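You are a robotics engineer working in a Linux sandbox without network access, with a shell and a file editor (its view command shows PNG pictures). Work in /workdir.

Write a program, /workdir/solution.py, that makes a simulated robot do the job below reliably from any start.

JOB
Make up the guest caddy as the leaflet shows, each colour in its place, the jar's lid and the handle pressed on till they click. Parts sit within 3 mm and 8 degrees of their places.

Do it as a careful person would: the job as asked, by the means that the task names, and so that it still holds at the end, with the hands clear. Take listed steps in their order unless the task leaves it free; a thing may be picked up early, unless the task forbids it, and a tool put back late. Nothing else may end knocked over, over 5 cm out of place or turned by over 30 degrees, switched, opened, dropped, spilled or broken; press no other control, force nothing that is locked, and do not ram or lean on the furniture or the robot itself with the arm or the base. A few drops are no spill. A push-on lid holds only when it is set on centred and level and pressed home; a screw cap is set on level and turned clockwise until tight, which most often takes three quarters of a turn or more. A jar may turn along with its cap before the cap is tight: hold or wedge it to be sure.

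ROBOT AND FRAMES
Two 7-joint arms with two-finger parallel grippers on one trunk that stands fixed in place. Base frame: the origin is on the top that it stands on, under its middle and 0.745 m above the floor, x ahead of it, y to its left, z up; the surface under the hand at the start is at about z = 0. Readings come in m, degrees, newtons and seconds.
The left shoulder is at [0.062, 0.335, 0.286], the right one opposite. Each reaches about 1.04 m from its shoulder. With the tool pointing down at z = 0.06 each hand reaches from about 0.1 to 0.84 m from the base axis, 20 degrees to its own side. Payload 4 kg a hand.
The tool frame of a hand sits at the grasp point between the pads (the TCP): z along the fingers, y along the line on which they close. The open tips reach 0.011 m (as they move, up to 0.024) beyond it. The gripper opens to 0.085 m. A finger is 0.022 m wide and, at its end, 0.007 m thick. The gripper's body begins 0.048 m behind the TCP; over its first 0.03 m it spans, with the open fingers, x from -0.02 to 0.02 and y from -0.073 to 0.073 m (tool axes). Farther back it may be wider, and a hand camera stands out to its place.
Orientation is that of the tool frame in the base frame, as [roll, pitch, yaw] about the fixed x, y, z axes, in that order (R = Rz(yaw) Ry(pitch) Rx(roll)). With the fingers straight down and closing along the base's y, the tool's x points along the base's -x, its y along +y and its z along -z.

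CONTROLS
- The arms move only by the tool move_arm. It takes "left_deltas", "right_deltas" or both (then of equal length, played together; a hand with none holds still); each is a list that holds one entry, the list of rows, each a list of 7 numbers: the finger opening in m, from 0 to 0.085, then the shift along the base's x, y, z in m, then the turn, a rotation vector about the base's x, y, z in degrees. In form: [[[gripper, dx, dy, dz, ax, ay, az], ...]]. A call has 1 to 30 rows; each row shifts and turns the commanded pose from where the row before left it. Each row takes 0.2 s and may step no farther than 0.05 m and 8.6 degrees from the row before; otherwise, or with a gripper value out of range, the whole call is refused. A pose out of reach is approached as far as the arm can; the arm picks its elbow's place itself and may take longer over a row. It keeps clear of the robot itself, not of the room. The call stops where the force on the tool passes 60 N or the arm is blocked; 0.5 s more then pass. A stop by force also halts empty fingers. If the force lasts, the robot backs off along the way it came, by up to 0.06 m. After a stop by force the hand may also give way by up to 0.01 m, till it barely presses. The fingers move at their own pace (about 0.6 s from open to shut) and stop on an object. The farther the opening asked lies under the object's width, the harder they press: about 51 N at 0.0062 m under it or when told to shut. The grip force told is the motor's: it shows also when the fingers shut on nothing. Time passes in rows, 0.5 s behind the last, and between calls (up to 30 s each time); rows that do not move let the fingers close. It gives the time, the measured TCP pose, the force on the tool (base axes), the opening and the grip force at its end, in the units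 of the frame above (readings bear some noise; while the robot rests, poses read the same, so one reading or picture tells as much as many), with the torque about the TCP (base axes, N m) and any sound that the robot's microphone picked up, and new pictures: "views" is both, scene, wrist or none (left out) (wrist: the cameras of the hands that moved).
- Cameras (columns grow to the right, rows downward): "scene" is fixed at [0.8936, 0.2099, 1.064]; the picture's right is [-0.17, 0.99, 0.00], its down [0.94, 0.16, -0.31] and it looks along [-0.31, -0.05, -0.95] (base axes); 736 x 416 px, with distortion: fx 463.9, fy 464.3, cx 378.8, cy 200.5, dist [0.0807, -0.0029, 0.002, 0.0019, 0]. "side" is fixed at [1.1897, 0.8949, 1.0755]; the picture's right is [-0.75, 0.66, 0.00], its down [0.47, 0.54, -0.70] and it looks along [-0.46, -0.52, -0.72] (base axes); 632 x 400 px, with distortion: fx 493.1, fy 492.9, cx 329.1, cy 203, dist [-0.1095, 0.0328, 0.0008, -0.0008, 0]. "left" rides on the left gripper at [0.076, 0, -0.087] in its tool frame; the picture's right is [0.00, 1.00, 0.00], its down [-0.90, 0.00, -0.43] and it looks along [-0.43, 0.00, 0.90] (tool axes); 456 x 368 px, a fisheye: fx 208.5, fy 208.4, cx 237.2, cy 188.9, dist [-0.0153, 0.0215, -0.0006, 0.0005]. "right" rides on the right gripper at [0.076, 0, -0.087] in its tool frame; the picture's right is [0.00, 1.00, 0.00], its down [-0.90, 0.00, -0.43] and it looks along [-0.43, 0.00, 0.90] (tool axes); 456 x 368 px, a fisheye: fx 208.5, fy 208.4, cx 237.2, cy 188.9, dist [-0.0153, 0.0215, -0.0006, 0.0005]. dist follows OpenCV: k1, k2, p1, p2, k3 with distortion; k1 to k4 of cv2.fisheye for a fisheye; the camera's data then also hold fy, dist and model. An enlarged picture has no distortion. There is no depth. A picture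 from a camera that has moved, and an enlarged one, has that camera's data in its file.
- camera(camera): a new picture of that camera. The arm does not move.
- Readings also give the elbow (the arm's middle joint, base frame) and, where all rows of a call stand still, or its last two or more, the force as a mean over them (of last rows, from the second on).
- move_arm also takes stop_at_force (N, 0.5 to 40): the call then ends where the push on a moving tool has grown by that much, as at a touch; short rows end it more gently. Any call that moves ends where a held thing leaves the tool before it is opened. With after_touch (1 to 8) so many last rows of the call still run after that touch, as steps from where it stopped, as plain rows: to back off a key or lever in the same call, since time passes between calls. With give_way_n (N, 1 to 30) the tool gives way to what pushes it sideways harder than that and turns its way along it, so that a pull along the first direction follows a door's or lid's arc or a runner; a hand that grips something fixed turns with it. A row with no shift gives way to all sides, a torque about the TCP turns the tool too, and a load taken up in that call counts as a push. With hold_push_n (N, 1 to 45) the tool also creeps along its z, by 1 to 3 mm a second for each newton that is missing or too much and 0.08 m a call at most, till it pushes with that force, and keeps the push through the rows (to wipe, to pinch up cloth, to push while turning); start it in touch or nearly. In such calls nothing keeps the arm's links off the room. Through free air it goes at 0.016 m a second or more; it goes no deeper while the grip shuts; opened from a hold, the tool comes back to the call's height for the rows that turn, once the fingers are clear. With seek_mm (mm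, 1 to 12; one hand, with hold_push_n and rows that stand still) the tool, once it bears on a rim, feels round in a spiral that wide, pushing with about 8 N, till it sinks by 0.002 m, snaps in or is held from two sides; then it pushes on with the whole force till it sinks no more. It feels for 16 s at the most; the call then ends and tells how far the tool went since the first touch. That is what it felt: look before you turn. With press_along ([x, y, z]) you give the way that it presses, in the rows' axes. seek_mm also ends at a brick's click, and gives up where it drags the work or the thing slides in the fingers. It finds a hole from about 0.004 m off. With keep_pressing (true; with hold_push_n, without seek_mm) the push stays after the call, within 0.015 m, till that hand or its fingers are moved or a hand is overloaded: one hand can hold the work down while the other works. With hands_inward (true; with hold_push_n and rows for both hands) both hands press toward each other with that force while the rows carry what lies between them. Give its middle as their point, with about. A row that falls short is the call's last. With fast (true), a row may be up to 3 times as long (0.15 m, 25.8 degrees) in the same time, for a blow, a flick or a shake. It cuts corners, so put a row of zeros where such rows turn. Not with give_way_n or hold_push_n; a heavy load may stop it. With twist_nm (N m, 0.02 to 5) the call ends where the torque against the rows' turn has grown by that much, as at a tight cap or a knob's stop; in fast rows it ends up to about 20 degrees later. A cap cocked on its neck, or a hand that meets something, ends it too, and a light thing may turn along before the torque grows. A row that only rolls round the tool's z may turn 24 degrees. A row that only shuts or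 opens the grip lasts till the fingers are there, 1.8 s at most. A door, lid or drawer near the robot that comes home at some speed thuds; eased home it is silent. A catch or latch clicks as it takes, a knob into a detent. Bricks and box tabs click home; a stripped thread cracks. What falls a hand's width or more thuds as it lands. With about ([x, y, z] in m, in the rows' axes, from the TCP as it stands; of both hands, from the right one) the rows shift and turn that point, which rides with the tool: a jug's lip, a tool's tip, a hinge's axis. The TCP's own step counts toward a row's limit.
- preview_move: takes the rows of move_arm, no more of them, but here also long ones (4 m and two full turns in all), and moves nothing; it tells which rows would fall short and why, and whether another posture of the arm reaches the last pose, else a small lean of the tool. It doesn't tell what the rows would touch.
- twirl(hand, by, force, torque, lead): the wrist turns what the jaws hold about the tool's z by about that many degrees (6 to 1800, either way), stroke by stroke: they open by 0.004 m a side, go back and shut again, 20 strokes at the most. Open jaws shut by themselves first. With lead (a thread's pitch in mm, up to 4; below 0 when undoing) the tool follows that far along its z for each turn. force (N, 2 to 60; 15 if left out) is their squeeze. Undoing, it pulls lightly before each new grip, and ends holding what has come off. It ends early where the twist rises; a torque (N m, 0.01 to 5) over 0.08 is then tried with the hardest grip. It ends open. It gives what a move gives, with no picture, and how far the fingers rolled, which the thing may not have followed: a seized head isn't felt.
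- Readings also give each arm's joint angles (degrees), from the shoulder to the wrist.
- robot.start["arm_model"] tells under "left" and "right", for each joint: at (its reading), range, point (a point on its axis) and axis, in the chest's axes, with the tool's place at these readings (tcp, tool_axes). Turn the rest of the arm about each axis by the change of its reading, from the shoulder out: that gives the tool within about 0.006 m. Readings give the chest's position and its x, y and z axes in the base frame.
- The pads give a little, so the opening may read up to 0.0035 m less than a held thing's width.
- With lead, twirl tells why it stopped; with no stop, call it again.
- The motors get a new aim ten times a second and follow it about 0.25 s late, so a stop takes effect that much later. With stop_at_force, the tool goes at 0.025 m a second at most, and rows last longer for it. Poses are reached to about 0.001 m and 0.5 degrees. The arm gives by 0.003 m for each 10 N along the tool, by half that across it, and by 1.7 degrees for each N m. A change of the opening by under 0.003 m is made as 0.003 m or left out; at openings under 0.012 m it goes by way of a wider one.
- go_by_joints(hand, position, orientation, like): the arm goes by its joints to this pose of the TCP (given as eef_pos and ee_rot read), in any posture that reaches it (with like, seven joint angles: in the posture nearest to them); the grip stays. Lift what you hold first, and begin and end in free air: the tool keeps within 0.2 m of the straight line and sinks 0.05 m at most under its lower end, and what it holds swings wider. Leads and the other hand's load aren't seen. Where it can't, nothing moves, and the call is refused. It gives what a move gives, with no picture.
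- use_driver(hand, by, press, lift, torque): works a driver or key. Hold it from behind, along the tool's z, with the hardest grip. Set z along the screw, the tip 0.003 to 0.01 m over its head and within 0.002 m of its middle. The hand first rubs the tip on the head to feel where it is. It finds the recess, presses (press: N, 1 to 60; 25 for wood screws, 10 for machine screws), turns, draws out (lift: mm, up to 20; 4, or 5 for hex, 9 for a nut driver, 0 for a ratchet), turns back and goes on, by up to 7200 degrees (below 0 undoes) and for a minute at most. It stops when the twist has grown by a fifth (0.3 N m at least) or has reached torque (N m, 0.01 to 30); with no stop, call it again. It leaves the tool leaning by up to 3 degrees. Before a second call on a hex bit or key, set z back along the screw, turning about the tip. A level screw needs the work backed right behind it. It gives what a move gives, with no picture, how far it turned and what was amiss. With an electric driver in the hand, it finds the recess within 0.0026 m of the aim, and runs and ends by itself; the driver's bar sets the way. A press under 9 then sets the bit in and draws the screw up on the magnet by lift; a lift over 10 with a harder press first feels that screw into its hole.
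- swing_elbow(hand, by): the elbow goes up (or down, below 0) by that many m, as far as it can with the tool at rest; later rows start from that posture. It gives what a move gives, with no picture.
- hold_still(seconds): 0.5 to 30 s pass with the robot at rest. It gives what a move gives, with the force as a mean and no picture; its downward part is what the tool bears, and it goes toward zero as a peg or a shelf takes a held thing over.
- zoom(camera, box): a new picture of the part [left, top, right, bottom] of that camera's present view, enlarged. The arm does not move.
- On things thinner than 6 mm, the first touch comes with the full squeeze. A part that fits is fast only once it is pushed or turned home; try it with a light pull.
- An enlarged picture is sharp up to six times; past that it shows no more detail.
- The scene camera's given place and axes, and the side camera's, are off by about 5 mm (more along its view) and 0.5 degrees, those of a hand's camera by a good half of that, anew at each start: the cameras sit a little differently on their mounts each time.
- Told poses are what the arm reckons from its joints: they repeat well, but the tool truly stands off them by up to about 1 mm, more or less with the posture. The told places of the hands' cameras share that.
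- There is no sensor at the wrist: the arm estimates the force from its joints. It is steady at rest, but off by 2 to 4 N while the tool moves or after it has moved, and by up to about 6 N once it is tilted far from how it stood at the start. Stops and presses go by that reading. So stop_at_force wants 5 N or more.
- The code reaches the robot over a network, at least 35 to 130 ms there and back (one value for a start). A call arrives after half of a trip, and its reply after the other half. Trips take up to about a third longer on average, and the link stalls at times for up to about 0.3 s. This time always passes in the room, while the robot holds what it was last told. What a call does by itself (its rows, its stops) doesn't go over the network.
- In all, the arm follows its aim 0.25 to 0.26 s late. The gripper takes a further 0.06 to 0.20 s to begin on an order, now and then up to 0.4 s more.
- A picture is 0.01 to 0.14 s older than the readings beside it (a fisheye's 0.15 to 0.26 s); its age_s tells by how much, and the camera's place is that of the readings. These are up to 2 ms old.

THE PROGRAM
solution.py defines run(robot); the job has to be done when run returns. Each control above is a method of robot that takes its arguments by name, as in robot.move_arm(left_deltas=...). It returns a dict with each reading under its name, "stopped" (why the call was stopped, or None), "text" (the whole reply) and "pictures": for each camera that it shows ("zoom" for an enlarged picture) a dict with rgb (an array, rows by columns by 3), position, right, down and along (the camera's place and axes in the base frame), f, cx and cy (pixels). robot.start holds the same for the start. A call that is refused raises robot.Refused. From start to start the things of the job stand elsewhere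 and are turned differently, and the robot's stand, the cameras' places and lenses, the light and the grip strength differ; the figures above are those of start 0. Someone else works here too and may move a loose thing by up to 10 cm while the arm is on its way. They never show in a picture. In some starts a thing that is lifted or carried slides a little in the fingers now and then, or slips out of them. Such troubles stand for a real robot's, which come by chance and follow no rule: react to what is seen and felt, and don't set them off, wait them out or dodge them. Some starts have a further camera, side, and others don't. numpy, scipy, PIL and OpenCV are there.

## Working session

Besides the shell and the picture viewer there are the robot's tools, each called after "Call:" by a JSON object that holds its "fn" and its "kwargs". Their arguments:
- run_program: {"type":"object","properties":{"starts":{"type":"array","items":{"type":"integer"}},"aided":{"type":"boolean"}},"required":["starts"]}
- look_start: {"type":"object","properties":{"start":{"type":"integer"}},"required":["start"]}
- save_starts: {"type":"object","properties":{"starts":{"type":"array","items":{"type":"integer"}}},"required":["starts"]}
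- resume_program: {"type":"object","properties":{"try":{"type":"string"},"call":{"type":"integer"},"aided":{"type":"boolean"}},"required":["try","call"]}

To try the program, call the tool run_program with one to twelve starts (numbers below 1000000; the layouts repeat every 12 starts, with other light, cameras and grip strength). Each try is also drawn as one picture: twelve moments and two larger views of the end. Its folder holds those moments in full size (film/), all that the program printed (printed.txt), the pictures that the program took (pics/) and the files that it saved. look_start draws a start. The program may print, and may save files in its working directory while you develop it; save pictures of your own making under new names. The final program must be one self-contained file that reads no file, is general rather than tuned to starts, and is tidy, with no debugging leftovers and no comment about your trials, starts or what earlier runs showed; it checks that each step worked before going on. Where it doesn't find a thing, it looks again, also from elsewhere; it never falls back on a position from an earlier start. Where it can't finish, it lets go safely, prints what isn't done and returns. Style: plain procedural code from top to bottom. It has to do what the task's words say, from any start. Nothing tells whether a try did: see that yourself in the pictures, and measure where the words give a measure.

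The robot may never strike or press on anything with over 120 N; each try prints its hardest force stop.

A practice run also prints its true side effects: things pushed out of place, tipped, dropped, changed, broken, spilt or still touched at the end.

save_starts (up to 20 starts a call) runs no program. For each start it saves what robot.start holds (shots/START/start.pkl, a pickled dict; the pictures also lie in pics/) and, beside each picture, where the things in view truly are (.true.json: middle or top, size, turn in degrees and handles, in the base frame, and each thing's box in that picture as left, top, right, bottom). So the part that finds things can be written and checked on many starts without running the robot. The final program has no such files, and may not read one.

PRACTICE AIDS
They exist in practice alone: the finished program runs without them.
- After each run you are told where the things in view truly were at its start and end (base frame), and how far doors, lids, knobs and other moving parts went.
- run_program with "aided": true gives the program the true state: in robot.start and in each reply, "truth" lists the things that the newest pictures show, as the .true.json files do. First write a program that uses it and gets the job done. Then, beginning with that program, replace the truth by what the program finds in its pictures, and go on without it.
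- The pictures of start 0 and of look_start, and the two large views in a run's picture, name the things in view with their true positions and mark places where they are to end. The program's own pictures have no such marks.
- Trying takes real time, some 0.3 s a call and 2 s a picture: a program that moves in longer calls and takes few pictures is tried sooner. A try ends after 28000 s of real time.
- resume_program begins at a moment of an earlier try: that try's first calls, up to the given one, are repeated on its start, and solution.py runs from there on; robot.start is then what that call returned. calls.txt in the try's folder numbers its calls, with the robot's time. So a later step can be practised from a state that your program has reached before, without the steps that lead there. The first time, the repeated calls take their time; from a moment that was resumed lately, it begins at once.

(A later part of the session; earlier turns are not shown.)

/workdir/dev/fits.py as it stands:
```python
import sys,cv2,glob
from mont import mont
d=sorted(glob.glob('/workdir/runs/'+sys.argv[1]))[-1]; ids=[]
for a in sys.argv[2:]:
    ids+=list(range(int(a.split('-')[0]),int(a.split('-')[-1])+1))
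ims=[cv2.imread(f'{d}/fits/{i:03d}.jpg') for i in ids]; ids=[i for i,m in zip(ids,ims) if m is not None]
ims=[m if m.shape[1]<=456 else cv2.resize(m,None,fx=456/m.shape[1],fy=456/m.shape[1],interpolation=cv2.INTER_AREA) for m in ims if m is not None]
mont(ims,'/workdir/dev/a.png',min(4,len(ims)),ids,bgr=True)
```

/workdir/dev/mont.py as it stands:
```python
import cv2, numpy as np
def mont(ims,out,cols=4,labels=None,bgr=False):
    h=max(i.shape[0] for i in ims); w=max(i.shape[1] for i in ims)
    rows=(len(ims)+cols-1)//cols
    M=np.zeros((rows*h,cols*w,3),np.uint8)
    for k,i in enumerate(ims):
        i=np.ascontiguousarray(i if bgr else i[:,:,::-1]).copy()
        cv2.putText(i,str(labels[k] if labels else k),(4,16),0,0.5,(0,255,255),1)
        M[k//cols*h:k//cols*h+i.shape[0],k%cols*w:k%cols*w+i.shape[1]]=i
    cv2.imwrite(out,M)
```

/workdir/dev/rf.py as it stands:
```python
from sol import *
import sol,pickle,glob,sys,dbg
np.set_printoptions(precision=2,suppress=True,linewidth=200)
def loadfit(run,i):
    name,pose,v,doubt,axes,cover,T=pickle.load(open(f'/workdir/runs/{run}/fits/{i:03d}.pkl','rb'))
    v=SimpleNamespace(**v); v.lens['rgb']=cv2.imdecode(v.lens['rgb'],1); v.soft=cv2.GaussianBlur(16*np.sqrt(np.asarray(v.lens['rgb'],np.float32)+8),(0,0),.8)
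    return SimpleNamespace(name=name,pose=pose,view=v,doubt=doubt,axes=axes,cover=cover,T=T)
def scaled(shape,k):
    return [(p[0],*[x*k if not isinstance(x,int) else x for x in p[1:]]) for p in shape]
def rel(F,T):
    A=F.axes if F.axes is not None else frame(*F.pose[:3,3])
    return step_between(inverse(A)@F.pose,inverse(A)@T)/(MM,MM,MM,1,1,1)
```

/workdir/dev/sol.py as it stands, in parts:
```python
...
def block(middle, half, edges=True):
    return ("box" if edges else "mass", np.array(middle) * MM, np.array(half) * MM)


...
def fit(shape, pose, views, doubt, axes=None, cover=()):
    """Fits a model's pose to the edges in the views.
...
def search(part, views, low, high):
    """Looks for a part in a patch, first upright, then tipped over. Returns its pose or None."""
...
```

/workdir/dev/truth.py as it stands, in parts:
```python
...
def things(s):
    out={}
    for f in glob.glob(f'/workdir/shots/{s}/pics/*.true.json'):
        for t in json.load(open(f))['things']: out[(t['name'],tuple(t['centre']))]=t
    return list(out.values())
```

Call:
{"fn": "run_program", "kwargs": {"starts": [1,2,4,5,6,9]}}

```text
start 1: the program ran to its end; ended at 564 s after 270 calls; force stops 0; side effects: none; picture: runs/015_start1/film.png
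truly, at the start (base frame, m): long divider middle [0.668, 0.21, 0.029], turned 90.0 degrees; short divider middle [0.605, -0.045, 0.029], turned 90.0 degrees; short divider middle [0.605, 0.465, 0.029], turned 90.0 degrees; bottle block middle [0.528, 0.003, 0.034], turned 28.0 degrees; bottle block middle [0.437, 0.415, 0.034], turned 90.0 degrees; toothbrush block middle [0.521, -0.177, 0.034], turned 138.0 degrees; soap dish middle [0.625, -0.183, 0.034], turned -145.0 degrees; lavender soap middle [0.668, -0.016, 0.023], turned 37.0 degrees; travel shampoo bottle middle [0.652, -0.09, 0.054], turned 173.0 degrees; travel conditioner bottle middle [0.438, 0.595, 0.054], turned 166.0 degrees; travel body wash bottle middle [0.45, -0.119, 0.054], turned 58.0 degrees; travel lotion bottle middle [0.567, -0.076, 0.054], turned -40.0 degrees; travel toothbrush middle [0.428, 0.554, 0.076], turned 90.0 degrees; travel toothbrush middle [0.478, 0.602, 0.076], turned 90.0 degrees; bath cap carton middle [0.437, 0.502, 0.047], turned 90.0 degrees; nail kit carton middle [0.522, 0.406, 0.047], turned 90.0 degrees
truly, at the end (base frame, m): long divider middle [0.545, 0.21, 0.035], turned 90.0 degrees; short divider middle [0.545, 0.177, 0.035], turned 180.0 degrees; short divider middle [0.545, 0.243, 0.035], turned 0.0 degrees; bottle block middle [0.512, 0.133, 0.04], turned 90.0 degrees; bottle block middle [0.512, 0.288, 0.04], turned 90.0 degrees; toothbrush block middle [0.512, 0.21, 0.04], turned 90.0 degrees; soap dish middle [0.578, 0.132, 0.04], turned -90.0 degrees; lavender soap middle [0.668, -0.016, 0.023], turned 37.0 degrees; travel shampoo bottle middle [0.512, 0.113, 0.06], turned 174.0 degrees; travel conditioner bottle middle [0.46, 0.454, 0.054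], turned 164.0 degrees; travel body wash bottle middle [0.45, -0.119, 0.054], turned 58.0 degrees; travel lotion bottle middle [0.567, -0.076, 0.054], turned -40.0 degrees; travel toothbrush middle [0.428, 0.554, 0.076], turned 90.0 degrees; travel toothbrush middle [0.478, 0.602, 0.076], turned 90.0 degrees; bath cap carton middle [0.437, 0.502, 0.047], turned 90.0 degrees; nail kit carton middle [0.522, 0.406, 0.047], turned 90.0 degrees
Not done: no way to take it

start 2: the program ran to its end; ended at 1084 s after 628 calls; force stops 0; side effects: none; picture: runs/015_start2/film.png
truly, at the start (base frame, m): long divider middle [0.55, -0.041, 0.029], turned 45.0 degrees; short divider middle [0.325, -0.177, 0.029], turned 45.0 degrees; short divider middle [0.686, 0.184, 0.029], turned 45.0 degrees; bottle block middle [0.242, -0.023, 0.034], turned 45.0 degrees; bottle block middle [0.572, 0.325, 0.034], turned 59.0 degrees; toothbrush block middle [0.171, -0.093, 0.034], turned 45.0 degrees; soap dish middle [0.295, -0.09, 0.034], turned 45.0 degrees; lavender soap middle [0.356, -0.235, 0.023], turned 93.0 degrees; travel shampoo bottle middle [0.316, -0.298, 0.054], turned 28.0 degrees; travel conditioner bottle middle [0.771, 0.259, 0.054], turned -121.0 degrees; travel body wash bottle middle [0.188, -0.163, 0.054], turned 76.0 degrees; travel lotion bottle middle [0.267, -0.177, 0.054], turned -179.0 degrees; travel toothbrush middle [0.624, 0.372, 0.076], turned 45.0 degrees; travel toothbrush middle [0.693, 0.371, 0.076], turned 45.0 degrees; bath cap carton middle [0.784, 0.175, 0.047], turned -132.0 degrees; nail kit carton middle [0.585, 0.201, 0.047], turned 45.0 degrees
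truly, at the end (base frame, m): long divider middle [0.462, 0.045, 0.035], turned 45.0 degrees; short divider middle [0.439, 0.022, 0.035], turned -45.0 degrees; short divider middle [0.486, 0.068, 0.035], turned -45.0 degrees; bottle block middle [0.383, 0.012, 0.04], turned 45.0 degrees; bottle block middle [0.495, 0.123, 0.04], turned 46.0 degrees; toothbrush block middle [0.438, 0.069, 0.04], turned 45.0 degrees; soap dish middle [0.432, -0.035, 0.04], turned 45.0 degrees; lavender soap middle [0.432, -0.035, 0.067], turned 45.0 degrees; travel shampoo bottle middle [0.368, -0.002, 0.06], turned 28.0 degrees; travel conditioner bottle middle [0.396, 0.027, 0.06], turned -121.0 degrees; travel body wash bottle middle [0.481, 0.109, 0.06], turned 75.0 degrees; travel lotion bottle middle [0.509, 0.138, 0.06], turned -180.0 degrees; travel toothbrush middle [0.429, 0.057, 0.082], turned 45.0 degrees; travel toothbrush middle [0.45, 0.077, 0.082], turned 45.0 degrees; bath cap carton middle [0.527, 0.062, 0.053], turned -135.0 degrees; nail kit carton middle [0.556, 0.092, 0.053], turned 45.0 degrees

start 4: the program ran to its end; ended at 401 s after 229 calls; force stops 0; side effects: none; picture: runs/015_start4/film.png
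truly, at the start (base frame, m): long divider middle [0.668, 0.21, 0.029], turned 90.0 degrees; short divider middle [0.605, -0.045, 0.029], turned 90.0 degrees; short divider middle [0.605, 0.465, 0.029], turned 90.0 degrees; bottle block middle [0.437, 0.005, 0.034], turned 90.0 degrees; bottle block middle [0.437, 0.415, 0.034], turned 90.0 degrees; toothbrush block middle [0.537, -0.102, 0.034], turned -94.0 degrees; soap dish middle [0.522, -0.005, 0.034], turned 90.0 degrees; lavender soap middle [0.676, -0.089, 0.023], turned -129.0 degrees; travel shampoo bottle middle [0.673, -0.013, 0.054], turned 43.0 degrees; travel conditioner bottle middle [0.548, 0.567, 0.054], turned -172.0 degrees; travel body wash bottle middle [0.595, -0.17, 0.054], turned 135.0 degrees; travel lotion bottle middle [0.472, -0.165, 0.054], turned 118.0 degrees; travel toothbrush middle [0.428, 0.554, 0.076], turned 90.0 degrees; travel toothbrush middle [0.478, 0.602, 0.076], turned 90.0 degrees; bath cap carton middle [0.437, 0.502, 0.047], turned 90.0 degrees; nail kit carton middle [0.65, 0.439, 0.047], turned 6.0 degrees
truly, at the end (base frame, m): long divider middle [0.545, 0.21, 0.035], turned 90.0 degrees; short divider middle [0.544, 0.177, 0.035], turned -180.0 degrees; short divider middle [0.605, 0.465, 0.029], turned 90.0 degrees; bottle block middle [0.437, 0.005, 0.034], turned 90.0 degrees; bottle block middle [0.437, 0.415, 0.034], turned 90.0 degrees; toothbrush block middle [0.537, -0.102, 0.034], turned -94.0 degrees; soap dish middle [0.522, -0.005, 0.034], turned 90.0 degrees; lavender soap middle [0.676, -0.089, 0.023], turned -129.0 degrees; travel shampoo bottle middle [0.673, -0.013, 0.054], turned 43.0 degrees; travel conditioner bottle middle [0.548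, 0.567, 0.054], turned -172.0 degrees; travel body wash bottle middle [0.595, -0.17, 0.054], turned 135.0 degrees; travel lotion bottle middle [0.472, -0.165, 0.054], turned 118.0 degrees; travel toothbrush middle [0.428, 0.554, 0.076], turned 90.0 degrees; travel toothbrush middle [0.478, 0.602, 0.076], turned 90.0 degrees; bath cap carton middle [0.437, 0.502, 0.047], turned 90.0 degrees; nail kit carton middle [0.65, 0.437, 0.047], turned 5.0 degrees
Not done: not in its place

start 5: the program ran to its end; ended at 302 s after 148 calls; force stops 0; side effects: guest cross is still touched; picture: runs/015_start5/film.png
truly, at the start (base frame, m): long divider middle [0.585, -0.076, 0.029], turned 45.0 degrees; short divider middle [0.361, -0.212, 0.029], turned 45.0 degrees; short divider middle [0.721, 0.148, 0.029], turned 45.0 degrees; bottle block middle [0.277, -0.058, 0.034], turned 45.0 degrees; bottle block middle [0.567, 0.232, 0.034], turned 45.0 degrees; toothbrush block middle [0.206, -0.129, 0.034], turned 45.0 degrees; soap dish middle [0.33, -0.125, 0.034], turned 45.0 degrees; lavender soap middle [0.4, -0.29, 0.023], turned -113.0 degrees; travel shampoo bottle middle [0.272, -0.254, 0.054], turned -49.0 degrees; travel conditioner bottle middle [0.702, 0.289, 0.054], turned 145.0 degrees; travel body wash bottle middle [0.195, -0.201, 0.054], turned -110.0 degrees; travel lotion bottle middle [0.329, -0.322, 0.054], turned 169.0 degrees; travel toothbrush middle [0.659, 0.337, 0.076], turned 45.0 degrees; travel toothbrush middle [0.728, 0.335, 0.076], turned 45.0 degrees; bath cap carton middle [0.629, 0.293, 0.047], turned 45.0 degrees; nail kit carton middle [0.621, 0.165, 0.047], turned 45.0 degrees
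truly, at the end (base frame, m): long divider middle [0.497, 0.011, 0.035], turned 45.0 degrees; short divider middle [0.474, -0.012, 0.035], turned -45.0 degrees; short divider middle [0.375, 0.606, 0.33], turned 130.0 degrees; bottle block middle [0.277, -0.058, 0.034], turned 45.0 degrees; bottle block middle [0.567, 0.232, 0.034], turned 45.0 degrees; toothbrush block middle [0.206, -0.129, 0.034], turned 45.0 degrees; soap dish middle [0.33, -0.125, 0.034], turned 45.0 degrees; lavender soap middle [0.4, -0.29, 0.023], turned -113.0 degrees; travel shampoo bottle middle [0.272, -0.254, 0.054], turned -49.0 degrees; travel conditioner bottle middle [0.702, 0.29, 0.054], turned 145.0 degrees; travel body wash bottle middle [0.195, -0.201, 0.054], turned -110.0 degrees; travel lotion bottle middle [0.329, -0.322, 0.054], turned 169.0 degrees; travel toothbrush middle [0.658, 0.337, 0.076], turned 45.0 degrees; travel toothbrush middle [0.728, 0.336, 0.076], turned 45.0 degrees; bath cap carton middle [0.628, 0.294, 0.047], turned 45.0 degrees; nail kit carton middle [0.62, 0.166, 0.047], turned 45.0 degrees
Not done: does not go in

start 6: the program ran to its end; ended at 1168 s after 661 calls; force stops 0; side effects: none; picture: runs/015_start6/film.png
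truly, at the start (base frame, m): long divider middle [0.55, -0.041, 0.029], turned 45.0 degrees; short divider middle [0.325, -0.177, 0.029], turned 45.0 degrees; short divider middle [0.686, 0.184, 0.029], turned 45.0 degrees; bottle block middle [0.242, -0.023, 0.034], turned 45.0 degrees; bottle block middle [0.532, 0.267, 0.034], turned 45.0 degrees; toothbrush block middle [0.171, -0.093, 0.034], turned 45.0 degrees; soap dish middle [0.295, -0.09, 0.034], turned 45.0 degrees; lavender soap middle [0.378, -0.209, 0.023], turned 45.0 degrees; travel shampoo bottle middle [0.161, -0.168, 0.054], turned 1.0 degrees; travel conditioner bottle middle [0.73, 0.327, 0.054], turned -147.0 degrees; travel body wash bottle middle [0.318, -0.236, 0.054], turned 119.0 degrees; travel lotion bottle middle [0.231, -0.127, 0.054], turned 11.0 degrees; travel toothbrush middle [0.624, 0.372, 0.076], turned 45.0 degrees; travel toothbrush middle [0.693, 0.371, 0.076], turned 45.0 degrees; bath cap carton middle [0.593, 0.329, 0.047], turned 45.0 degrees; nail kit carton middle [0.694, 0.12, 0.047], turned -46.0 degrees
truly, at the end (base frame, m): long divider middle [0.463, 0.046, 0.035], turned 45.0 degrees; short divider middle [0.44, 0.022, 0.035], turned 135.0 degrees; short divider middle [0.486, 0.07, 0.035], turned -45.0 degrees; bottle block middle [0.385, 0.014, 0.04], turned 45.0 degrees; bottle block middle [0.495, 0.124, 0.04], turned 45.0 degrees; toothbrush block middle [0.44, 0.069, 0.04], turned 45.0 degrees; soap dish middle [0.432, -0.034, 0.04], turned 45.0 degrees; lavender soap middle [0.432, -0.034, 0.067], turned 45.0 degrees; travel shampoo bottle middle [0.372, -0.001, 0.06], turned 1.0 degrees; travel conditioner bottle middle [0.399, 0.028, 0.06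], turned -132.0 degrees; travel body wash bottle middle [0.48, 0.11, 0.06], turned 119.0 degrees; travel lotion bottle middle [0.509, 0.137, 0.06], turned 11.0 degrees; travel toothbrush middle [0.427, 0.06, 0.082], turned -134.0 degrees; travel toothbrush middle [0.452, 0.077, 0.082], turned 44.0 degrees; bath cap carton middle [0.528, 0.063, 0.053], turned 45.0 degrees; nail kit carton middle [0.557, 0.092, 0.053], turned -135.0 degrees

start 9: the program ran to its end; ended at 1294 s after 751 calls; force stops 0; side effects: none; picture: runs/015_start9/film.png
truly, at the start (base frame, m): long divider middle [0.668, 0.21, 0.029], turned 90.0 degrees; short divider middle [0.605, -0.045, 0.029], turned 90.0 degrees; short divider middle [0.605, 0.465, 0.029], turned 90.0 degrees; bottle block middle [0.437, 0.005, 0.034], turned 90.0 degrees; bottle block middle [0.437, 0.415, 0.034], turned 90.0 degrees; toothbrush block middle [0.46, -0.09, 0.034], turned -1.0 degrees; soap dish middle [0.522, -0.005, 0.034], turned 90.0 degrees; lavender soap middle [0.67, -0.085, 0.023], turned -88.0 degrees; travel shampoo bottle middle [0.513, -0.171, 0.054], turned 9.0 degrees; travel conditioner bottle middle [0.619, 0.601, 0.054], turned -84.0 degrees; travel body wash bottle middle [0.362, -0.166, 0.014], turned -88.0 degrees; travel lotion bottle middle [0.613, -0.147, 0.054], turned -30.0 degrees; travel toothbrush middle [0.428, 0.554, 0.076], turned 90.0 degrees; travel toothbrush middle [0.478, 0.602, 0.076], turned 90.0 degrees; bath cap carton middle [0.65, 0.538, 0.047], turned 171.0 degrees; nail kit carton middle [0.665, 0.388, 0.047], turned 92.0 degrees
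truly, at the end (base frame, m): long divider middle [0.545, 0.21, 0.035], turned 90.0 degrees; short divider middle [0.545, 0.177, 0.035], turned 180.0 degrees; short divider middle [0.545, 0.243, 0.035], turned 0.0 degrees; bottle block middle [0.512, 0.132, 0.04], turned 90.0 degrees; bottle block middle [0.513, 0.288, 0.04], turned 91.0 degrees; toothbrush block middle [0.51, 0.211, 0.04], turned -90.0 degrees; soap dish middle [0.579, 0.131, 0.04], turned 90.0 degrees; lavender soap middle [0.579, 0.13, 0.067], turned -90.0 degrees; travel shampoo bottle middle [0.513, 0.113, 0.06], turned 9.0 degrees; travel conditioner bottle middle [0.513, 0.152, 0.06], turned -84.0 degrees; travel body wash bottle middle [0.513, 0.269, 0.06], turned 73.0 degrees; travel lotion bottle middle [0.512, 0.308, 0.06], turned -29.0 degrees; travel toothbrush middle [0.514, 0.196, 0.082], turned 90.0 degrees; travel toothbrush middle [0.513, 0.226, 0.082], turned 88.0 degrees; bath cap carton middle [0.579, 0.268, 0.053], turned 90.0 degrees; nail kit carton middle [0.579, 0.309, 0.053], turned 90.0 degrees
```

```bash
cd /workdir; python3 dev/sm.py 015
```

```text
015_start1 placed 8 mean [ 0.3  0.1 -0.4] max [0.8 0.9 1.2] Not done: no way to take it
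   <long divider> [47] arm near leaflet left 0.0704 [-10.0, 68.5, -55.7, 61.9, 53.0, 73.6, 50.6]
   <long divider> [48] arm near leaflet left 0.0704 [-10.0, 68.5, -55.7, 61.9, 53.0, 73.6, 50.6]
   <left short divider> [64] arm near leaflet left 0.073 [15.2, 67.9, -54.1, 53.1, 50.5, 77.5, 33.3]
   <left short divider> [65] arm near leaflet left 0.073 [15.8, 68.1, -53.6, 52.4, 50.3, 78.1, 33.2]
   <left short divider> [66] arm near leaflet left 0.0743 [15.2, 67.6, -53.7, 53.5, 50.1, 76.9, 33.1]
   <left short divider> [67] arm near leaflet left 0.0722 [15.2, 68.1, -54.8, 53.3, 51.4, 77.6, 33.0]
   <left short divider> [68] arm near leaflet left 0.0722 [15.4, 68.2, -54.4, 52.7, 51.1, 78.0, 32.9]
   <left short divider> [69] arm near leaflet left 0.0727 [15.3, 68.1, -54.4, 53.1, 50.8, 77.6, 32.9]
   <left short divider> [70] arm near leaflet left 0.0657 [15.2, 70.0, -53.2, 54.4, 51.5, 74.6, 32.2]
   <left short divider> [71] arm near leaflet left 0.0657 [15.2, 69.9, -53.2, 54.4, 51.5, 74.6, 32.3]
   <yellow bottle> [265] ! move_arm ['stopped in row 12 (left hand): the held thing left the tool']
   <yellow bottle> [269] find_again yellow bottle [-99.9 295.97 13.49 89.67 9.08 9.08]
   <yellow bottle> [270] END real 735
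015_start2 placed 19 mean [ 0.1 -0.1 -0.1] max [2.8 1.1 1.6] 
   <long divider> [53] fit 29 measure_host tray 0.93 [-0.9 2.65 0.41 -0.01 -0. 0.16]
   <left short divider> [85] put left short divider short 14.2324 off [ 0.04 0.01 14.23 -0.16 -0.06 -0.3 ] [0.6, 0.3, -0.4]
   <right short divider> [123] put right short divider short 14.5574 off [ 0.53 0.19 14.56 0.21 0.09 0.1 ] [-0.9, 0.3, 1.5]
   <left bottle block> [150] fit 44 measure_in_hand bottle block 0.67 [ 0.54 -1.49 -0.4 0.05 -0.52 0.15]
   <green bottle> [238] arm near leaflet left 0.0707 [55.0, 68.6, -54.2, 37.2, 49.0, 87.7, -24.0]
   <green bottle> [239] arm near leaflet left 0.0707 [55.2, 68.6, -53.9, 36.9, 48.7, 87.7, -24.5]
   <green bottle> [240] arm near leaflet left 0.0713 [54.9, 68.5, -53.8, 37.4, 48.5, 87.2, -24.2]
   <green bottle> [241] arm near leaflet left 0.0718 [54.9, 68.3, -53.6, 37.7, 48.3, 87.0, -24.0]
   <green bottle> [242] arm near leaflet left 0.0713 [55.4, 68.5, -53.0, 36.8, 48.1, 87.6, -24.3]
   <green bottle> [243] arm near leaflet left 0.0718 [55.0, 68.3, -53.1, 37.4, 47.7, 87.2, -23.8]
   <green bottle> [244] arm near leaflet left 0.063 [54.2, 70.7, -51.6, 41.2, 48.1, 81.9, -25.3]
   <green bottle> [245] arm near leaflet left 0.063 [54.2, 70.6, -51.6, 41.2, 48.0, 82.0, -25.2]
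   <green bottle> [246] arm near leaflet left 0.0701 [55.0, 68.8, -53.6, 37.5, 48.4, 87.0, -24.0]
   <teal toothbrush> [354] plan teal toothbrush True left 0.0092 0.0222 15.7663
   <red toothbrush> [381] plan red toothbrush True left 0.0092 0.0222 15.0908
   <soap> [432] plan soap True right 0.04 0.053 15.4152
   <soap> [448] fit 95 measure_host dish 0.89 [-0.61 2.16 -0.91 -0.03 -0.01 0.27]
   <jar's lid> [471] arm near leaflet left 0.07 [5.1, 73.6, -44.6, 40.2, 43.8, 77.3, -32.8]
   <jar's lid> [472] arm near leaflet left 0.0723 [4.8, 73.1, -44.5, 41.4, 43.9, 76.3, -33.4]
   snap jar's lid after 9.8 N
   <jar's lid> [509] fit 101 press_home lid 0.9 [-3.23 0.22 -1.16 0.13 -0.22 -0. ]
   <jar's lid> [509] PLACE jar's lid True [-2.85 -0.34 1.15 0.11 -0.53 0.18]
   <white carton> [566] ! move_arm ['stopped in row 2 (left hand): the held thing left the tool']
   snap handle after 11.8 N
   <handle> [628] END real 1474
015_start4 placed 2 mean [ 0.5  0.1 -0.2] max [0.5 0.5 0.6] Not done: not in its place
   <long divider> [50] ! move_arm ['stopped in row 6 (left hand): the held thing left the tool']
   <long divider> [53] find_again long divider [125.22 -0.74 0.05 -0. -0. 0.38]
   <long divider> [53] plan long divider True left 0.006 0.019 15.3915
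   <right short divider> [115] fit 37 take carton 0.7 [ 0.04 -1.17 -0.14 -0.19 -0.03 -0.01]
   <right short divider> [125] plan white carton False left 0.055 0.068 15.1622
   <right short divider> [138] plan white carton False left 0.055 0.068 15.1586
   <right short divider> [141] fit 39 take carton 0.71 [-0.26 -0.28 -0.11 -0.01 0.01 0.02]
   <right short divider> [147] plan white carton False left 0.055 0.068 15.1617
   <right short divider> [150] fit 40 take carton 0.71 [ 0.04 -0.47 -0.03 0.02 0.02 -0.06]
   <right short divider> [157] plan white carton False left 0.055 0.068 15.1602
   <right short divider> [160] fit 41 take carton 0.71 [ 0.26 -0.54 0.15 0.02 -0.01 0.23]
   <right short divider> [170] plan white carton False left 0.055 0.068 15.161
   <right short divider> [173] fit 42 take carton 0.71 [ 0.15 -0.16 -0.12 -0.01 -0.02 -0.09]
   <right short divider> [178] plan white carton False left 0.055 0.068 15.1606
   <right short divider> [181] fit 43 take carton 0.7 [-0.45 1.91 0.04 0.34 0.03 0.17]
   <right short divider> [186] plan white carton False left 0.055 0.068 15.1661
   <right short divider> [189] fit 44 take carton 0.7 [-0.19 0.59 0.01 0.03 0.04 0. ]
   <right short divider> [194] plan white carton False left 0.055 0.068 15.1641
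   <right short divider> [197] fit 45 take carton 0.7 [-0.04 0.42 0.1 -0.02 -0.01 -0. ]
   <right short divider> [207] plan white carton False left 0.055 0.068 15.1641
   <right short divider> [210] fit 46 take carton 0.7 [ 0.24 0.09 0.03 0.01 0.02 -0.04]
   <right short divider> [220] plan white carton False left 0.055 0.068 15.1591
   <right short divider> [223] fit 47 take carton 0.7 [-0.12 0.16 -0.06 0. -0. -0.13]
   <right short divider> [229] END real 485
015_start5 placed 2 mean [0.3 0.7 0.1] max [0.4 0.8 0.2] Not done: does not go in
   <right short divider> [94] arm near leaflet left 0.0708 [175.7, -78.4, 91.6, 44.6, 80.3, 97.3, -87.4]
   <right short divider> [95] arm near leaflet left 0.0712 [175.6, -78.3, 91.6, 44.6, 80.3, 97.3, -87.4]
   <right short divider> [97] arm near leaflet left 0.0685 [175.3, -79.0, 91.7, 45.5, 80.6, 96.1, -87.9]
   <right short divider> [98] arm near leaflet left 0.0683 [175.2, -79.1, 91.8, 45.6, 80.6, 96.0, -87.9]
   <right short divider> [99] arm near leaflet left 0.0671 [175.2, -79.2, 91.8, 45.5, 80.6, 95.9, -87.7]
   <right short divider> [100] arm near leaflet left 0.0666 [175.5, -79.2, 92.2, 45.4, 80.9, 96.0, -88.3]
   <right short divider> [101] arm near leaflet left 0.0657 [175.4, -79.3, 92.2, 45.4, 80.8, 95.9, -88.2]
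   <right short divider> [102] arm near leaflet left 0.0654 [175.3, -79.4, 92.2, 45.3, 80.9, 95.8, -88.0]
   <right short divider> [103] ! move_arm ['the left upper arm leant on something, up to 40 N', 'hardest press of base, trunk or arm so far: 40 N']
   <right short divider> [103] arm near leaflet left 0.0516 [174.1, -82.8, 92.2, 48.4, 83.8, 92.5, -89.8]
   <right short divider> [104] ! move_arm ['the left upper arm leant on something, up to 40 N', 'hardest press of base, trunk or arm so far: 40 N']
   <right short divider> [104] arm near leaflet left 0.0514 [173.9, -82.9, 91.9, 49.3, 84.2, 91.4, -89.7]
   <right short divider> [105] ! move_arm ['hardest press of base, trunk or arm so far: 40 N']
   <right short divider> [105] arm near leaflet left 0.0606 [175.0, -80.4, 91.5, 46.3, 82.1, 95.4, -88.8]
   <right short divider> [106] ! move_arm ['hardest press of base, trunk or arm so far: 40 N']
   <right short divider> [106] arm near leaflet left 0.0636 [174.7, -80.1, 81.5, 85.0, 79.8, 97.5, -38.1]
   <right short divider> [107] ! move_arm ['hardest press of base, trunk or arm so far: 40 N']
   <right short divider> [107] arm near leaflet left 0.0636 [174.7, -80.1, 81.5, 84.9, 79.8, 97.5, -38.1]
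   <right short divider> [110] ! move_arm ['hardest press of base, trunk or arm so far: 40 N']
   <right short divider> [110] arm near leaflet left 0.0616 [174.5, -80.7, 81.5, 85.2, 80.1, 96.8, -36.0]
   <right short divider> [111] ! move_arm ['hardest press of base, trunk or arm so far: 40 N']
   <right short divider> [111] arm near leaflet left 0.0624 [174.2, -80.7, 81.5, 85.6, 80.0, 96.5, -36.0]
   <right short divider> [112] ! move_arm ['hardest press of base, trunk or arm so far: 40 N']
   <right short divider> [112] arm near leaflet left 0.0686 [174.3, -79.4, 83.4, 85.1, 78.8, 95.2, -36.0]
   <right short divider> [113] ! move_arm ['hardest press of base, trunk or arm so far: 40 N']
   <right short divider> [113] arm near leaflet left 0.0703 [174.1, -79.3, 83.3, 85.5, 78.8, 94.8, -35.8]
   <right short divider> [114] ! move_arm ['hardest press of base, trunk or arm so far: 40 N']
   <right short divider> [114] arm near leaflet left 0.0695 [174.3, -79.3, 83.5, 85.0, 78.4, 95.0, -35.5]
   <right short divider> [115] arm near leaflet left 0.0586 [174.0, -81.6, 85.8, 86.4, 80.5, 92.4, -35.9]
   <right short divider> [115] put right short divider short 11.1971 off [ 0.53 -0.41 11.2 0.11 0.21 -0.11] [1.4, 0.3, 1.0]
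015_start6 placed 20 mean [-0.1 -0.1 -0.3] max [3.5 1.2 2.2] 
   snap jar's lid after 0 N
   <jar's lid> [524] fit 100 press_home lid 0.95 [-3.34 -0.97 -0.01 0.01 -0.24 0. ]
   <jar's lid> [524] PLACE jar's lid False [-2.9 -1.21 1.85 -0.05 -0.31 -0.11]
   <jar's lid> [524] plan jar's lid True left 0.055 0.068 15.8191
   <jar's lid> [537] fit 103 measure_host jar 0.52 [-1.89 0.33 -0.16 -0.01 0.01 -0. ]
   <jar's lid> [570] fit 105 press_home lid 0.95 [-3.38 -0.62 0.33 0.05 -0.16 0. ]
   <jar's lid> [570] PLACE jar's lid True [-3.49 -0.06 1.82 -0. -0.01 0.09]
   <handle> [622] fit 114 take handle 0.69 [ 0.31 -0.15 -0.37 0.04 0.01 -0.65]
   snap handle after 17.2 N
   <handle> [661] END real 1575
015_start9 placed 22 mean [-0.3  0.1  0.3] max [2.9 1.4 2.7] 
   <right bottle block> [138] fit 43 take bottle block 0.28 [ 3.37 0.29 -1.13 0.36 0.31 0.07]
   <right bottle block> [141] find_again right bottle block [-104.93 287.41 -1.83 -0. -0. 0.86]
   <right bottle block> [141] plan right bottle block True left 0.058 0.071 15.6039
   <yellow bottle> [259] fit 62 measure_host bottle block 0.94 [ 2.29 1.19 0.29 -0. 0.02 0.08]
   <blue bottle> [283] arm near leaflet left 0.0729 [48.8, 55.8, -20.8, 81.8, 61.3, 77.4, 38.7]
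   <blue bottle> [284] arm near leaflet left 0.0671 [49.0, 57.3, -20.3, 81.8, 61.9, 76.5, 37.6]
   <blue bottle> [285] arm near leaflet left 0.0661 [49.0, 57.5, -20.2, 81.8, 61.9, 76.4, 37.4]
   snap jar's lid after 0 N
   <jar's lid> [515] fit 101 press_home lid 0.94 [-3.29 1.06 0.5 0.27 -0.14 0. ]
   <jar's lid> [515] PLACE jar's lid False [ -2.69 1.03 2.67 0.28 -0.11 -30.24]
   <jar's lid> [515] plan jar's lid True left 0.055 0.068 15.8298
   <jar's lid> [530] fit 104 measure_host jar 0.45 [-1.54 0.58 -0.3 0.01 0.02 -0. ]
   <jar's lid> [561] fit 106 press_home lid 0.93 [-3.44 1.48 0.07 0.01 -0.26 0. ]
   <jar's lid> [561] PLACE jar's lid False [ -2.86 1.39 2.41 0.19 -0.29 -29.74]
   <jar's lid> [561] plan jar's lid True left 0.055 0.068 15.83
   <jar's lid> [577] fit 109 measure_host jar 0.55 [-2.22 0.37 0.2 0.01 -0.01 -0. ]
   <jar's lid> [608] fit 111 press_home lid 0.93 [-3.51 1.49 0.2 0.07 -0.29 0. ]
   <jar's lid> [608] PLACE jar's lid False [ -2.79 1.01 2.57 0.24 -0.4 -29.84]
   <jar's lid> [608] plan jar's lid True left 0.055 0.068 15.8296
   <jar's lid> [620] fit 114 measure_host jar 0.48 [-1.09 0.81 -0.39 0.01 0.02 -0. ]
   <jar's lid> [653] fit 116 press_home lid 0.93 [-2.24 0.88 -0.13 0.07 -0.31 0. ]
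   <jar's lid> [653] PLACE jar's lid True [ -2.46 0.55 2.29 0.08 -0.27 -30.14]
   snap handle after 23.0 N
   <handle> [751] END real 1770
```

```bash
cd /workdir && c(){ sed -E 's/ +/ /g' runs/015_start$1/log.txt | grep -v 'near leaflet' | awk -F'[][]' -v a=$2 -v b=$3 '$2>=a && $2<=b' | cut -c1-170; echo; }; c 2 66 135; c 2 494 510; c 2 555 572; c 4 112 141; c 9 488 516; c 1 255 270
```

```text
[66] fit 31 take short divider 1.0 [-1.22 4.11 0.03 0. -0.34 0.19]
[74] grip 6.1 32.6
[78] fit 32 measure_in_hand short divider 0.97 [-0.25 -0.08 -0.04 -0.14 -0.03 -0.05]
[79] fit 33 measure_host tray 0.89 [-0.33 -0.27 -0.01 -0.01 -0.01 0.03]
[85] ! move_arm ['stopped in row 15 (right hand): touch']
[85] put left short divider short 14.2324 off [ 0.04 0.01 14.23 -0.16 -0.06 -0.3 ] [0.6, 0.3, -0.4]
[88] fit 34 measure_in_hand short divider 0.93 [ 0.28 -0.39 0.12 -0.11 0.07 -0.04]
[89] fit 35 measure_host tray 0.88 [ 0.24 0.01 -0.07 0. 0. -0.01]
[95] put left short divider short -0.1152 off [ 0.15 0.25 -0.12 0.07 -0.1 -0.05] [1.3, 0.1, 3.7]
[99] fit 36 let_go short divider 1.0 [ 0.02 -0.09 0.02 0.03 -0.01 0.01]
[99] PLACE left short divider True [ -0.03 0.29 -0.11 -0.06 -0.23 179.96]
[99] STEP right short divider t 215.6 real 328
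[99] plan right short divider True left 0.006 0.019 14.1706
[104] fit 37 take short divider 1.0 [-1.95 -0.47 0. 0.09 1.12 -0.03]
[112] grip 6.1 32.7
[116] fit 38 measure_in_hand short divider 0.98 [ 0.69 0.01 0.17 0.79 0.43 -0.11]
[117] fit 39 measure_host tray 0.89 [ 0.43 -1.85 0.27 -0.07 -0.02 -0.2 ]
[123] ! move_arm ['stopped in row 15 (left hand): touch']
[123] put right short divider short 14.5574 off [ 0.53 0.19 14.56 0.21 0.09 0.1 ] [-0.9, 0.3, 1.5]
[126] fit 40 measure_in_hand short divider 0.99 [ 0.18 0.36 -0.28 0.22 -0.12 0.01]
[127] fit 41 measure_host tray 0.87 [ 0.35 -0.76 -0.25 -0.02 -0.03 0.04]
[131] put right short divider short 0.2108 off [ 0.63 0.26 0.21 0.14 -0.18 -0.06] [1.9, 2.0, 7.9]
[135] fit 42 let_go short divider 0.98 [ 0.11 -0.44 0.02 0.26 -0.01 0.05]
[135] PLACE right short divider True [ 0.4 0.32 0.24 -0.07 -0.76 179.99]
[135] STEP left bottle block t 279.9 real 412
[135] plan left bottle block True left 0.058 0.071 15.7123

[494] press [1.7 1.1 9.8] [-0.12 0.25 0.73 -0.1 -0.4 0.2 ] 0
[495] ! move_arm ['heard: snap']
[495] press [ 2.6 -0.2 12.2] [ 0.18 0.25 -0.27 -0.1 -0.4 0.3 ] 1
[496] press [ 1.8 -0.6 15.5] [ 0.08 0.35 -0.27 -0.2 -0.4 0.2 ] 1
[497] press [ 1.1 1.2 19.4] [ 0.08 0.05 -0.37 -0.1 -0.5 0.3 ] 1
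[498] press [ 1.9 0.3 22.1] [-0.12 0.05 -0.37 -0.3 -0.6 0.3 ] 1
[499] press [ 1.2 1. 25.7] [-0.02 -0.05 -0.37 -0.3 -0.6 0.3 ] 1
[500] press [ 1.6 0.2 29. ] [-0.22 -0.05 -0.47 -0.5 -0.7 0.2 ] 1
[501] press [ 0.4 0. 34.1] [-0.12 -0.05 -0.47 -0.6 -0.7 0.2 ] 1
[502] press [ 1.1 0.2 37.2] [-0.22 -0.05 -0.57 -0.6 -0.8 0.2 ] 1
[503] press [ 0.6 -0.3 40.5] [-0.22 -0.05 -0.57 -0.7 -0.9 0.19] 1
[504] press [ 1. -0.2 43.6] [-0.32 -0.05 -0.57 -0.8 -1. 0.19] 1
[505] press [ 0.3 -0.7 46.9] [-0.22 -0.05 -0.67 -0.9 -1. 0.19] 1
[509] fit 101 press_home lid 0.9 [-3.23 0.22 -1.16 0.13 -0.22 -0. ]
[509] PLACE jar's lid True [-2.85 -0.34 1.15 0.11 -0.53 0.18]
[509] STEP orange carton t 894.0 real 1201
[509] plan orange carton False left 0.04 0.053 12.7856

[558] fit 109 take carton 0.9 [-0.76 -0.81 -0.91 -0.22 -0.24 0.83]
[566] ! move_arm ['stopped in row 2 (left hand): the held thing left the tool']
[566] grip 52.0 25.2
[570] fit 110 measure_in_hand carton 0.76 [-0.08 1.43 0.06 0.02 -0.01 0.02]
[571] fit 111 measure_host tray 0.86 [ 0.02 -0.67 -0.13 0.01 -0. 0.05]

[112] plan white carton False left 0.055 0.068 15.1602
[115] fit 37 take carton 0.7 [ 0.04 -1.17 -0.14 -0.19 -0.03 -0.01]
[123] grip 53.7 0.2
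[125] plan white carton False left 0.055 0.068 15.1622
[128] fit 38 take carton 0.72 [ 0.54 -0.87 0.13 -0.09 -0.06 -0.23]
[136] grip 53.7 0.0
[138] plan white carton False left 0.055 0.068 15.1586
[141] fit 39 take carton 0.71 [-0.26 -0.28 -0.11 -0.01 0.01 0.02]

[490] put jar's lid short 1.4144 off [ 0.96 -0.41 1.41 0.1 -0.16 -0.24] [-3.2, 0.3, 6.6]
[494] fit 100 let_go lid 0.91 [-0.44 0.33 0.75 -0.13 0.13 -0. ]
[494] before [ 0.59 -0.03 2.17 -0.02 -0.04 -30.24]
[497] ! move_arm ['heard: snap', 'stopped in row 5 (left hand): touch']
[497] press [-0.2 1.6 1.9] [-0.59 0.07 0.91 -0. -0. 0. ] 1
[498] press [-0.7 1.7 4.7] [-0.29 -0.03 0.91 -0. -0. 0. ] 1
[499] press [-1.2 1.2 7.6] [-0.19 0.07 0.81 -0.14 -0.14 0. ] 1
[500] press [-0.6 1.1 9.9] [-0.29 0.07 0.81 -0.14 -0.28 -0. ] 1
[501] press [-2. 1.5 14.8] [-0.09 0.07 0.71 -0.21 -0.35 -0. ] 1
[502] press [-0.8 1.4 17.2] [-0.19 0.07 0.71 -0.29 -0.56 -0. ] 1
[503] press [-0.7 0.9 19.9] [-0.19 0.17 0.71 -0.29 -0.71 -0. ] 1
[504] press [-1.6 1. 23.2] [ 0.11 0.27 0.41 -0.36 -0.78 -0.1 ] 1
[505] press [-0.9 1. 25.8] [ 0.01 0.37 0.41 -0.36 -0.92 -0.1 ] 1
[506] press [ 0.3 0.8 28.6] [-0.19 0.37 0.41 -0.5 -1.2 -0.01] 1
[507] press [-1.1 1.2 33.6] [-0.09 0.37 0.31 -0.5 -1.2 -0.01] 1
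[508] press [-0.3 1.1 36.3] [-0.19 0.37 0.31 -0.57 -1.41 -0.01] 1
[509] press [ 0. 2. 39.2] [-0.19 0.27 0.31 -0.57 -1.55 -0.01] 1
[510] press [ 0. 1.4 42. ] [-0.29 0.27 0.21 -0.64 -1.62 -0.01] 1
[511] press [-1.1 1.7 45.3] [-0.09 0.27 0.21 -0.72 -1.69 -0.01] 1
[515] fit 101 press_home lid 0.94 [-3.29 1.06 0.5 0.27 -0.14 0. ]
[515] PLACE jar's lid False [ -2.69 1.03 2.67 0.28 -0.11 -30.24]
[515] plan jar's lid True left 0.055 0.068 15.8298

[255] fit 62 take bottle 0.95 [ 1.03 -2.78 0.18 -0.09 0.15 0. ]
[263] grip 26.8 17.2
[265] ! move_arm ['stopped in row 12 (left hand): the held thing left the tool']
[269] find_again yellow bottle [-99.9 295.97 13.49 89.67 9.08 9.08]
[270] END real 735
```

```bash
cd /workdir/dev && cat truth.py; python3 - <<'E'
from truth import things
import collections
d=collections.defaultdict(dict)
for s in range(31):
    try: T=things(s)
    except Exception as e: continue
    for t in T: d[t['name']].setdefault(str(t.get('size')),[]).append(s)
for k,v in d.items(): print(k,v)
print(things(4)[-1])
E
ls ../runs/015_start1/pics | tail -4; python3 fits.py 015_start4 37 38; cp a.png b.png; python3 fits.py 015_start2 109 110
```

```text
import json,glob,numpy as np
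def things(s):
    out={}
    for f in glob.glob(f'/workdir/shots/{s}/pics/*.true.json'):
        for t in json.load(open(f))['things']: out[(t['name'],tuple(t['centre']))]=t
    return list(out.values())
long divider {'[0.249, 0.006, 0.034]': [0, 1, 2, 3, 4, 5, 6, 7, 8, 9, 10, 11, 12, 13, 14, 15, 16, 17, 18, 19, 20, 21, 22, 23, 24, 25, 26, 27, 28, 29, 30]}
short divider {'[0.135, 0.006, 0.034]': [0, 0, 1, 1, 2, 2, 3, 3, 4, 4, 5, 5, 6, 6, 7, 7, 8, 8, 9, 9, 10, 10, 11, 11, 12, 12, 13, 13, 14, 14, 15, 15, 16, 16, 17, 17, 18, 18, 19, 19, 20, 20, 21, 21, 22, 22, 23, 23, 24, 24, 25, 25, 26, 26, 27, 27, 28, 28, 29, 29, 30, 30]}
bottle block {'[0.082, 0.058, 0.044]': [0, 0, 1, 1, 2, 2, 3, 3, 4, 4, 5, 5, 6, 6, 7, 7, 8, 8, 9, 9, 10, 10, 11, 11, 12, 12, 13, 13, 14, 14, 15, 15, 16, 16, 17, 17, 18, 18, 19, 19, 20, 20, 21, 21, 22, 22, 23, 23, 24, 24, 25, 25, 26, 26, 27, 27, 28, 28, 29, 29, 30, 30]}
toothbrush block {'[0.057, 0.058, 0.044]': [0, 1, 2, 3, 4, 5, 6, 7, 8, 9, 10, 11, 12, 13, 14, 15, 16, 17, 18, 19, 20, 21, 22, 23, 24, 25, 26, 27, 28, 29, 30]}
soap dish {'[0.082, 0.058, 0.044]': [0, 1, 2, 3, 4, 5, 6, 7, 8, 9, 10, 11, 12, 13, 14, 15, 16, 17, 18, 19, 20, 21, 22, 23, 24, 25, 26, 27, 28, 29, 30]}
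lavender soap {'[0.062, 0.04, 0.022]': [0, 1, 2, 3, 4, 5, 6, 7, 8, 9, 10, 11, 12, 13, 14, 15, 16, 17, 18, 19, 20, 21, 22, 23, 24, 25, 26, 27, 28, 29, 30]}
travel shampoo bottle {'[0.027, 0.027, 0.084]': [0, 1, 2, 3, 4, 5, 6, 7, 8, 9, 10, 11, 12, 13, 14, 15, 16, 17, 18, 19, 20, 21, 22, 23, 24, 25, 26, 27, 28, 29, 30]}
travel conditioner bottle {'[0.027, 0.027, 0.084]': [0, 1, 2, 3, 4, 5, 6, 7, 8, 9, 10, 11, 12, 13, 14, 15, 16, 17, 18, 19, 20, 21, 22, 23, 24, 25, 26, 27, 28, 29, 30]}
travel body wash bottle {'[0.027, 0.027, 0.084]': [0, 1, 2, 3, 4, 5, 6, 7, 8, 9, 10, 11, 12, 13, 14, 15, 16, 17, 18, 19, 20, 21, 22, 23, 24, 25, 26, 27, 28, 29, 30]}
travel lotion bottle {'[0.027, 0.027, 0.084]': [0, 1, 2, 3, 4, 5, 6, 7, 8, 9, 10, 11, 12, 13, 14, 15, 16, 17, 18, 19, 20, 21, 22, 23, 24, 25, 26, 27, 28, 29, 30]}
travel toothbrush {'[0.01, 0.016, 0.128]': [0, 0, 1, 1, 2, 2, 3, 3, 4, 4, 5, 5, 6, 6, 7, 7, 8, 8, 9, 9, 10, 10, 11, 11, 12, 12, 13, 13, 14, 14, 15, 15, 16, 16, 17, 17, 18, 18, 19, 19, 20, 20, 21, 21, 22, 22, 23, 23, 24, 24, 25, 25, 26, 26, 27, 27, 28, 28, 29, 29, 30, 30]}
bath cap carton {'[0.04, 0.055, 0.07]': [0, 1, 2, 3, 4, 5, 6, 7, 8, 9, 10, 11, 12, 13, 14, 15, 16, 17, 18, 19, 20, 21, 22, 23, 24, 25, 26, 27, 28, 29, 30]}
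nail kit carton {'[0.04, 0.055, 0.07]': [0, 1, 2, 3, 4, 5, 6, 7, 8, 9, 10, 11, 12, 13, 14, 15, 16, 17, 18, 19, 20, 21, 22, 23, 24, 25, 26, 27, 28, 29, 30]}
{'name': 'nail kit carton', 'centre': [0.65, 0.439, 0.047], 'size': [0.04, 0.055, 0.07], 'yaw': 6.0, 'tilt': 0, 'foot_top_z': [0.012, 0.082], 'box': [181, 238, 215, 273]}
292_zoom.json
292_zoom.png
307_zoom.json
307_zoom.png
```

```bash
cd /workdir/dev && python3 - <<'E'
import cv2
from mont import mont
R='/workdir/runs/'
ims=[cv2.imread(R+f) for f in ('015_start4/fits/037.jpg','015_start2/fits/109.jpg','015_start2/fits/110.jpg','015_start1/pics/307_zoom.png')]
mont(ims,'b.png',4,bgr=True)
E
```

```text
(no output)
```

View /workdir/dev/b.png

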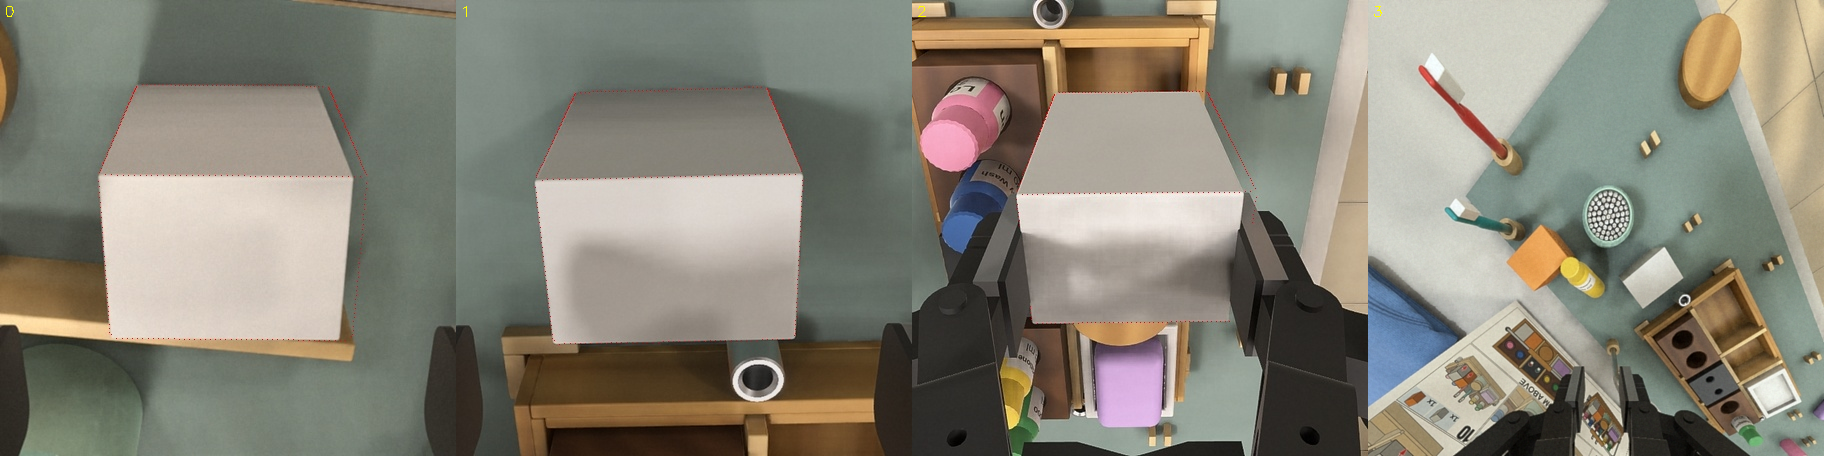

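```bash
cd /workdir/dev && cat > t1.py <<'E'
from rf import *
import re
for run in ('015_start4','015_start2','015_start6','015_start9','014_start0'):
  for l in open(f'/workdir/runs/{run}/log.txt'):
    m=re.search(r'fit (\d+) (\w+) carton',l)
    if 'grip 5' in l and prev: print('   ',l.strip())
    prev=bool(m)
    if m and not(run=='015_start4' and int(m[1])>39):
        F=loadfit(run,int(m[1])); r=[]
        for w in (25,25.5,26,26.5,27,27.5,28):
            T,s=fit([block((0,0,35),(w,20,34.9))],F.T,[F.view],(2,2,2,.5,.5,.5),None,F.cover); r.append(s)
        print(run,m[1],m[2],np.array(r))
E
python3 t1.py
```

```text
015_start4 36 take [0.7  0.71 0.71 0.72 0.92 0.99 0.98]
    [110] grip 54.9 0.2
015_start4 37 take [0.7  0.94 0.99 0.98 0.7  0.7  0.69]
    [123] grip 53.7 0.2
015_start4 38 take [0.71 0.91 1.   0.97 0.76 0.72 0.7 ]
    [136] grip 53.7 0.0
015_start4 39 take [0.71 0.91 1.   0.97 0.74 0.71 0.7 ]
    [145] grip 53.7 0.0
    [155] grip 53.7 0.3
    [168] grip 53.7 0.1
    [176] grip 53.7 0.0
    [184] grip 53.7 0.3
    [192] grip 53.7 0.2
    [205] grip 53.7 0.1
    [218] grip 53.7 0.0
    [226] grip 53.7 0.3
015_start2 102 take [0.85 0.85 0.85 0.85 0.86 1.   0.85]
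015_start2 103 measure_in_hand [0.85 0.85 0.86 0.86 0.86 0.99 0.97]
015_start2 104 let_go [0.83 0.83 0.83 0.83 0.84 0.96 0.82]
015_start2 105 take [0.7  0.73 0.7  0.71 0.91 0.99 0.96]
    [539] grip 54.7 4.0
015_start2 106 measure_in_hand [0.65 0.69 0.7  0.8  0.98 0.98 0.92]
015_start2 108 let_go [0.69 0.7  0.7  0.69 0.9  0.97 0.94]
015_start2 109 take [0.62 0.63 0.62 0.63 0.92 0.91 0.86]
015_start2 110 measure_in_hand [0.74 0.99 1.   0.77 0.78 0.76 0.76]
015_start2 112 let_go [0.7  0.72 0.87 0.98 0.99 0.91 0.93]
015_start6 106 take [0.7  0.71 0.71 0.71 0.94 1.   0.9 ]
    [579] grip 54.5 4.0
015_start6 107 measure_in_hand [0.7  0.71 0.72 0.71 1.   1.   0.79]
015_start6 109 let_go [0.68 0.71 0.69 0.7  0.96 0.97 0.88]
015_start6 110 take [0.7  0.71 0.71 0.71 0.78 1.   0.79]
    [603] grip 54.5 3.4
015_start6 111 measure_in_hand [0.66 0.69 0.7  0.68 0.94 0.96 0.78]
015_start6 113 let_go [0.85 0.87 0.79 0.79 0.78 1.   0.88]
015_start9 117 take [0.7  0.71 0.71 0.71 0.9  1.   0.99]
    [664] grip 54.2 4.5
015_start9 118 measure_in_hand [0.69 0.73 0.74 0.86 1.   1.   0.79]
015_start9 120 let_go [0.7  0.71 0.72 0.7  0.88 0.98 0.92]
015_start9 121 take [0.7  0.7  0.71 0.71 0.93 0.99 0.99]
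    [687] grip 54.2 4.3
015_start9 122 measure_in_hand [0.72 0.73 0.73 0.91 1.   1.   0.83]
015_start9 124 let_go [0.7  0.71 0.7  0.72 0.98 0.99 0.99]
014_start0 6 take [0.71 0.71 0.71 0.71 0.9  1.   0.95]
    [522] grip 54.4 4.8
014_start0 7 measure_in_hand [0.69 0.7  0.7  0.76 0.95 1.   1.  ]
014_start0 9 let_go [0.7  0.7  0.69 0.71 0.82 0.91 0.93]
014_start0 10 take [0.69 0.71 0.71 0.71 0.96 0.99 0.93]
    [545] grip 54.4 5.1
014_start0 11 measure_in_hand [0.7  0.71 0.7  0.72 0.99 1.   0.97]
014_start0 13 let_go [0.78 0.78 0.78 0.79 0.98 0.99 0.87]
```

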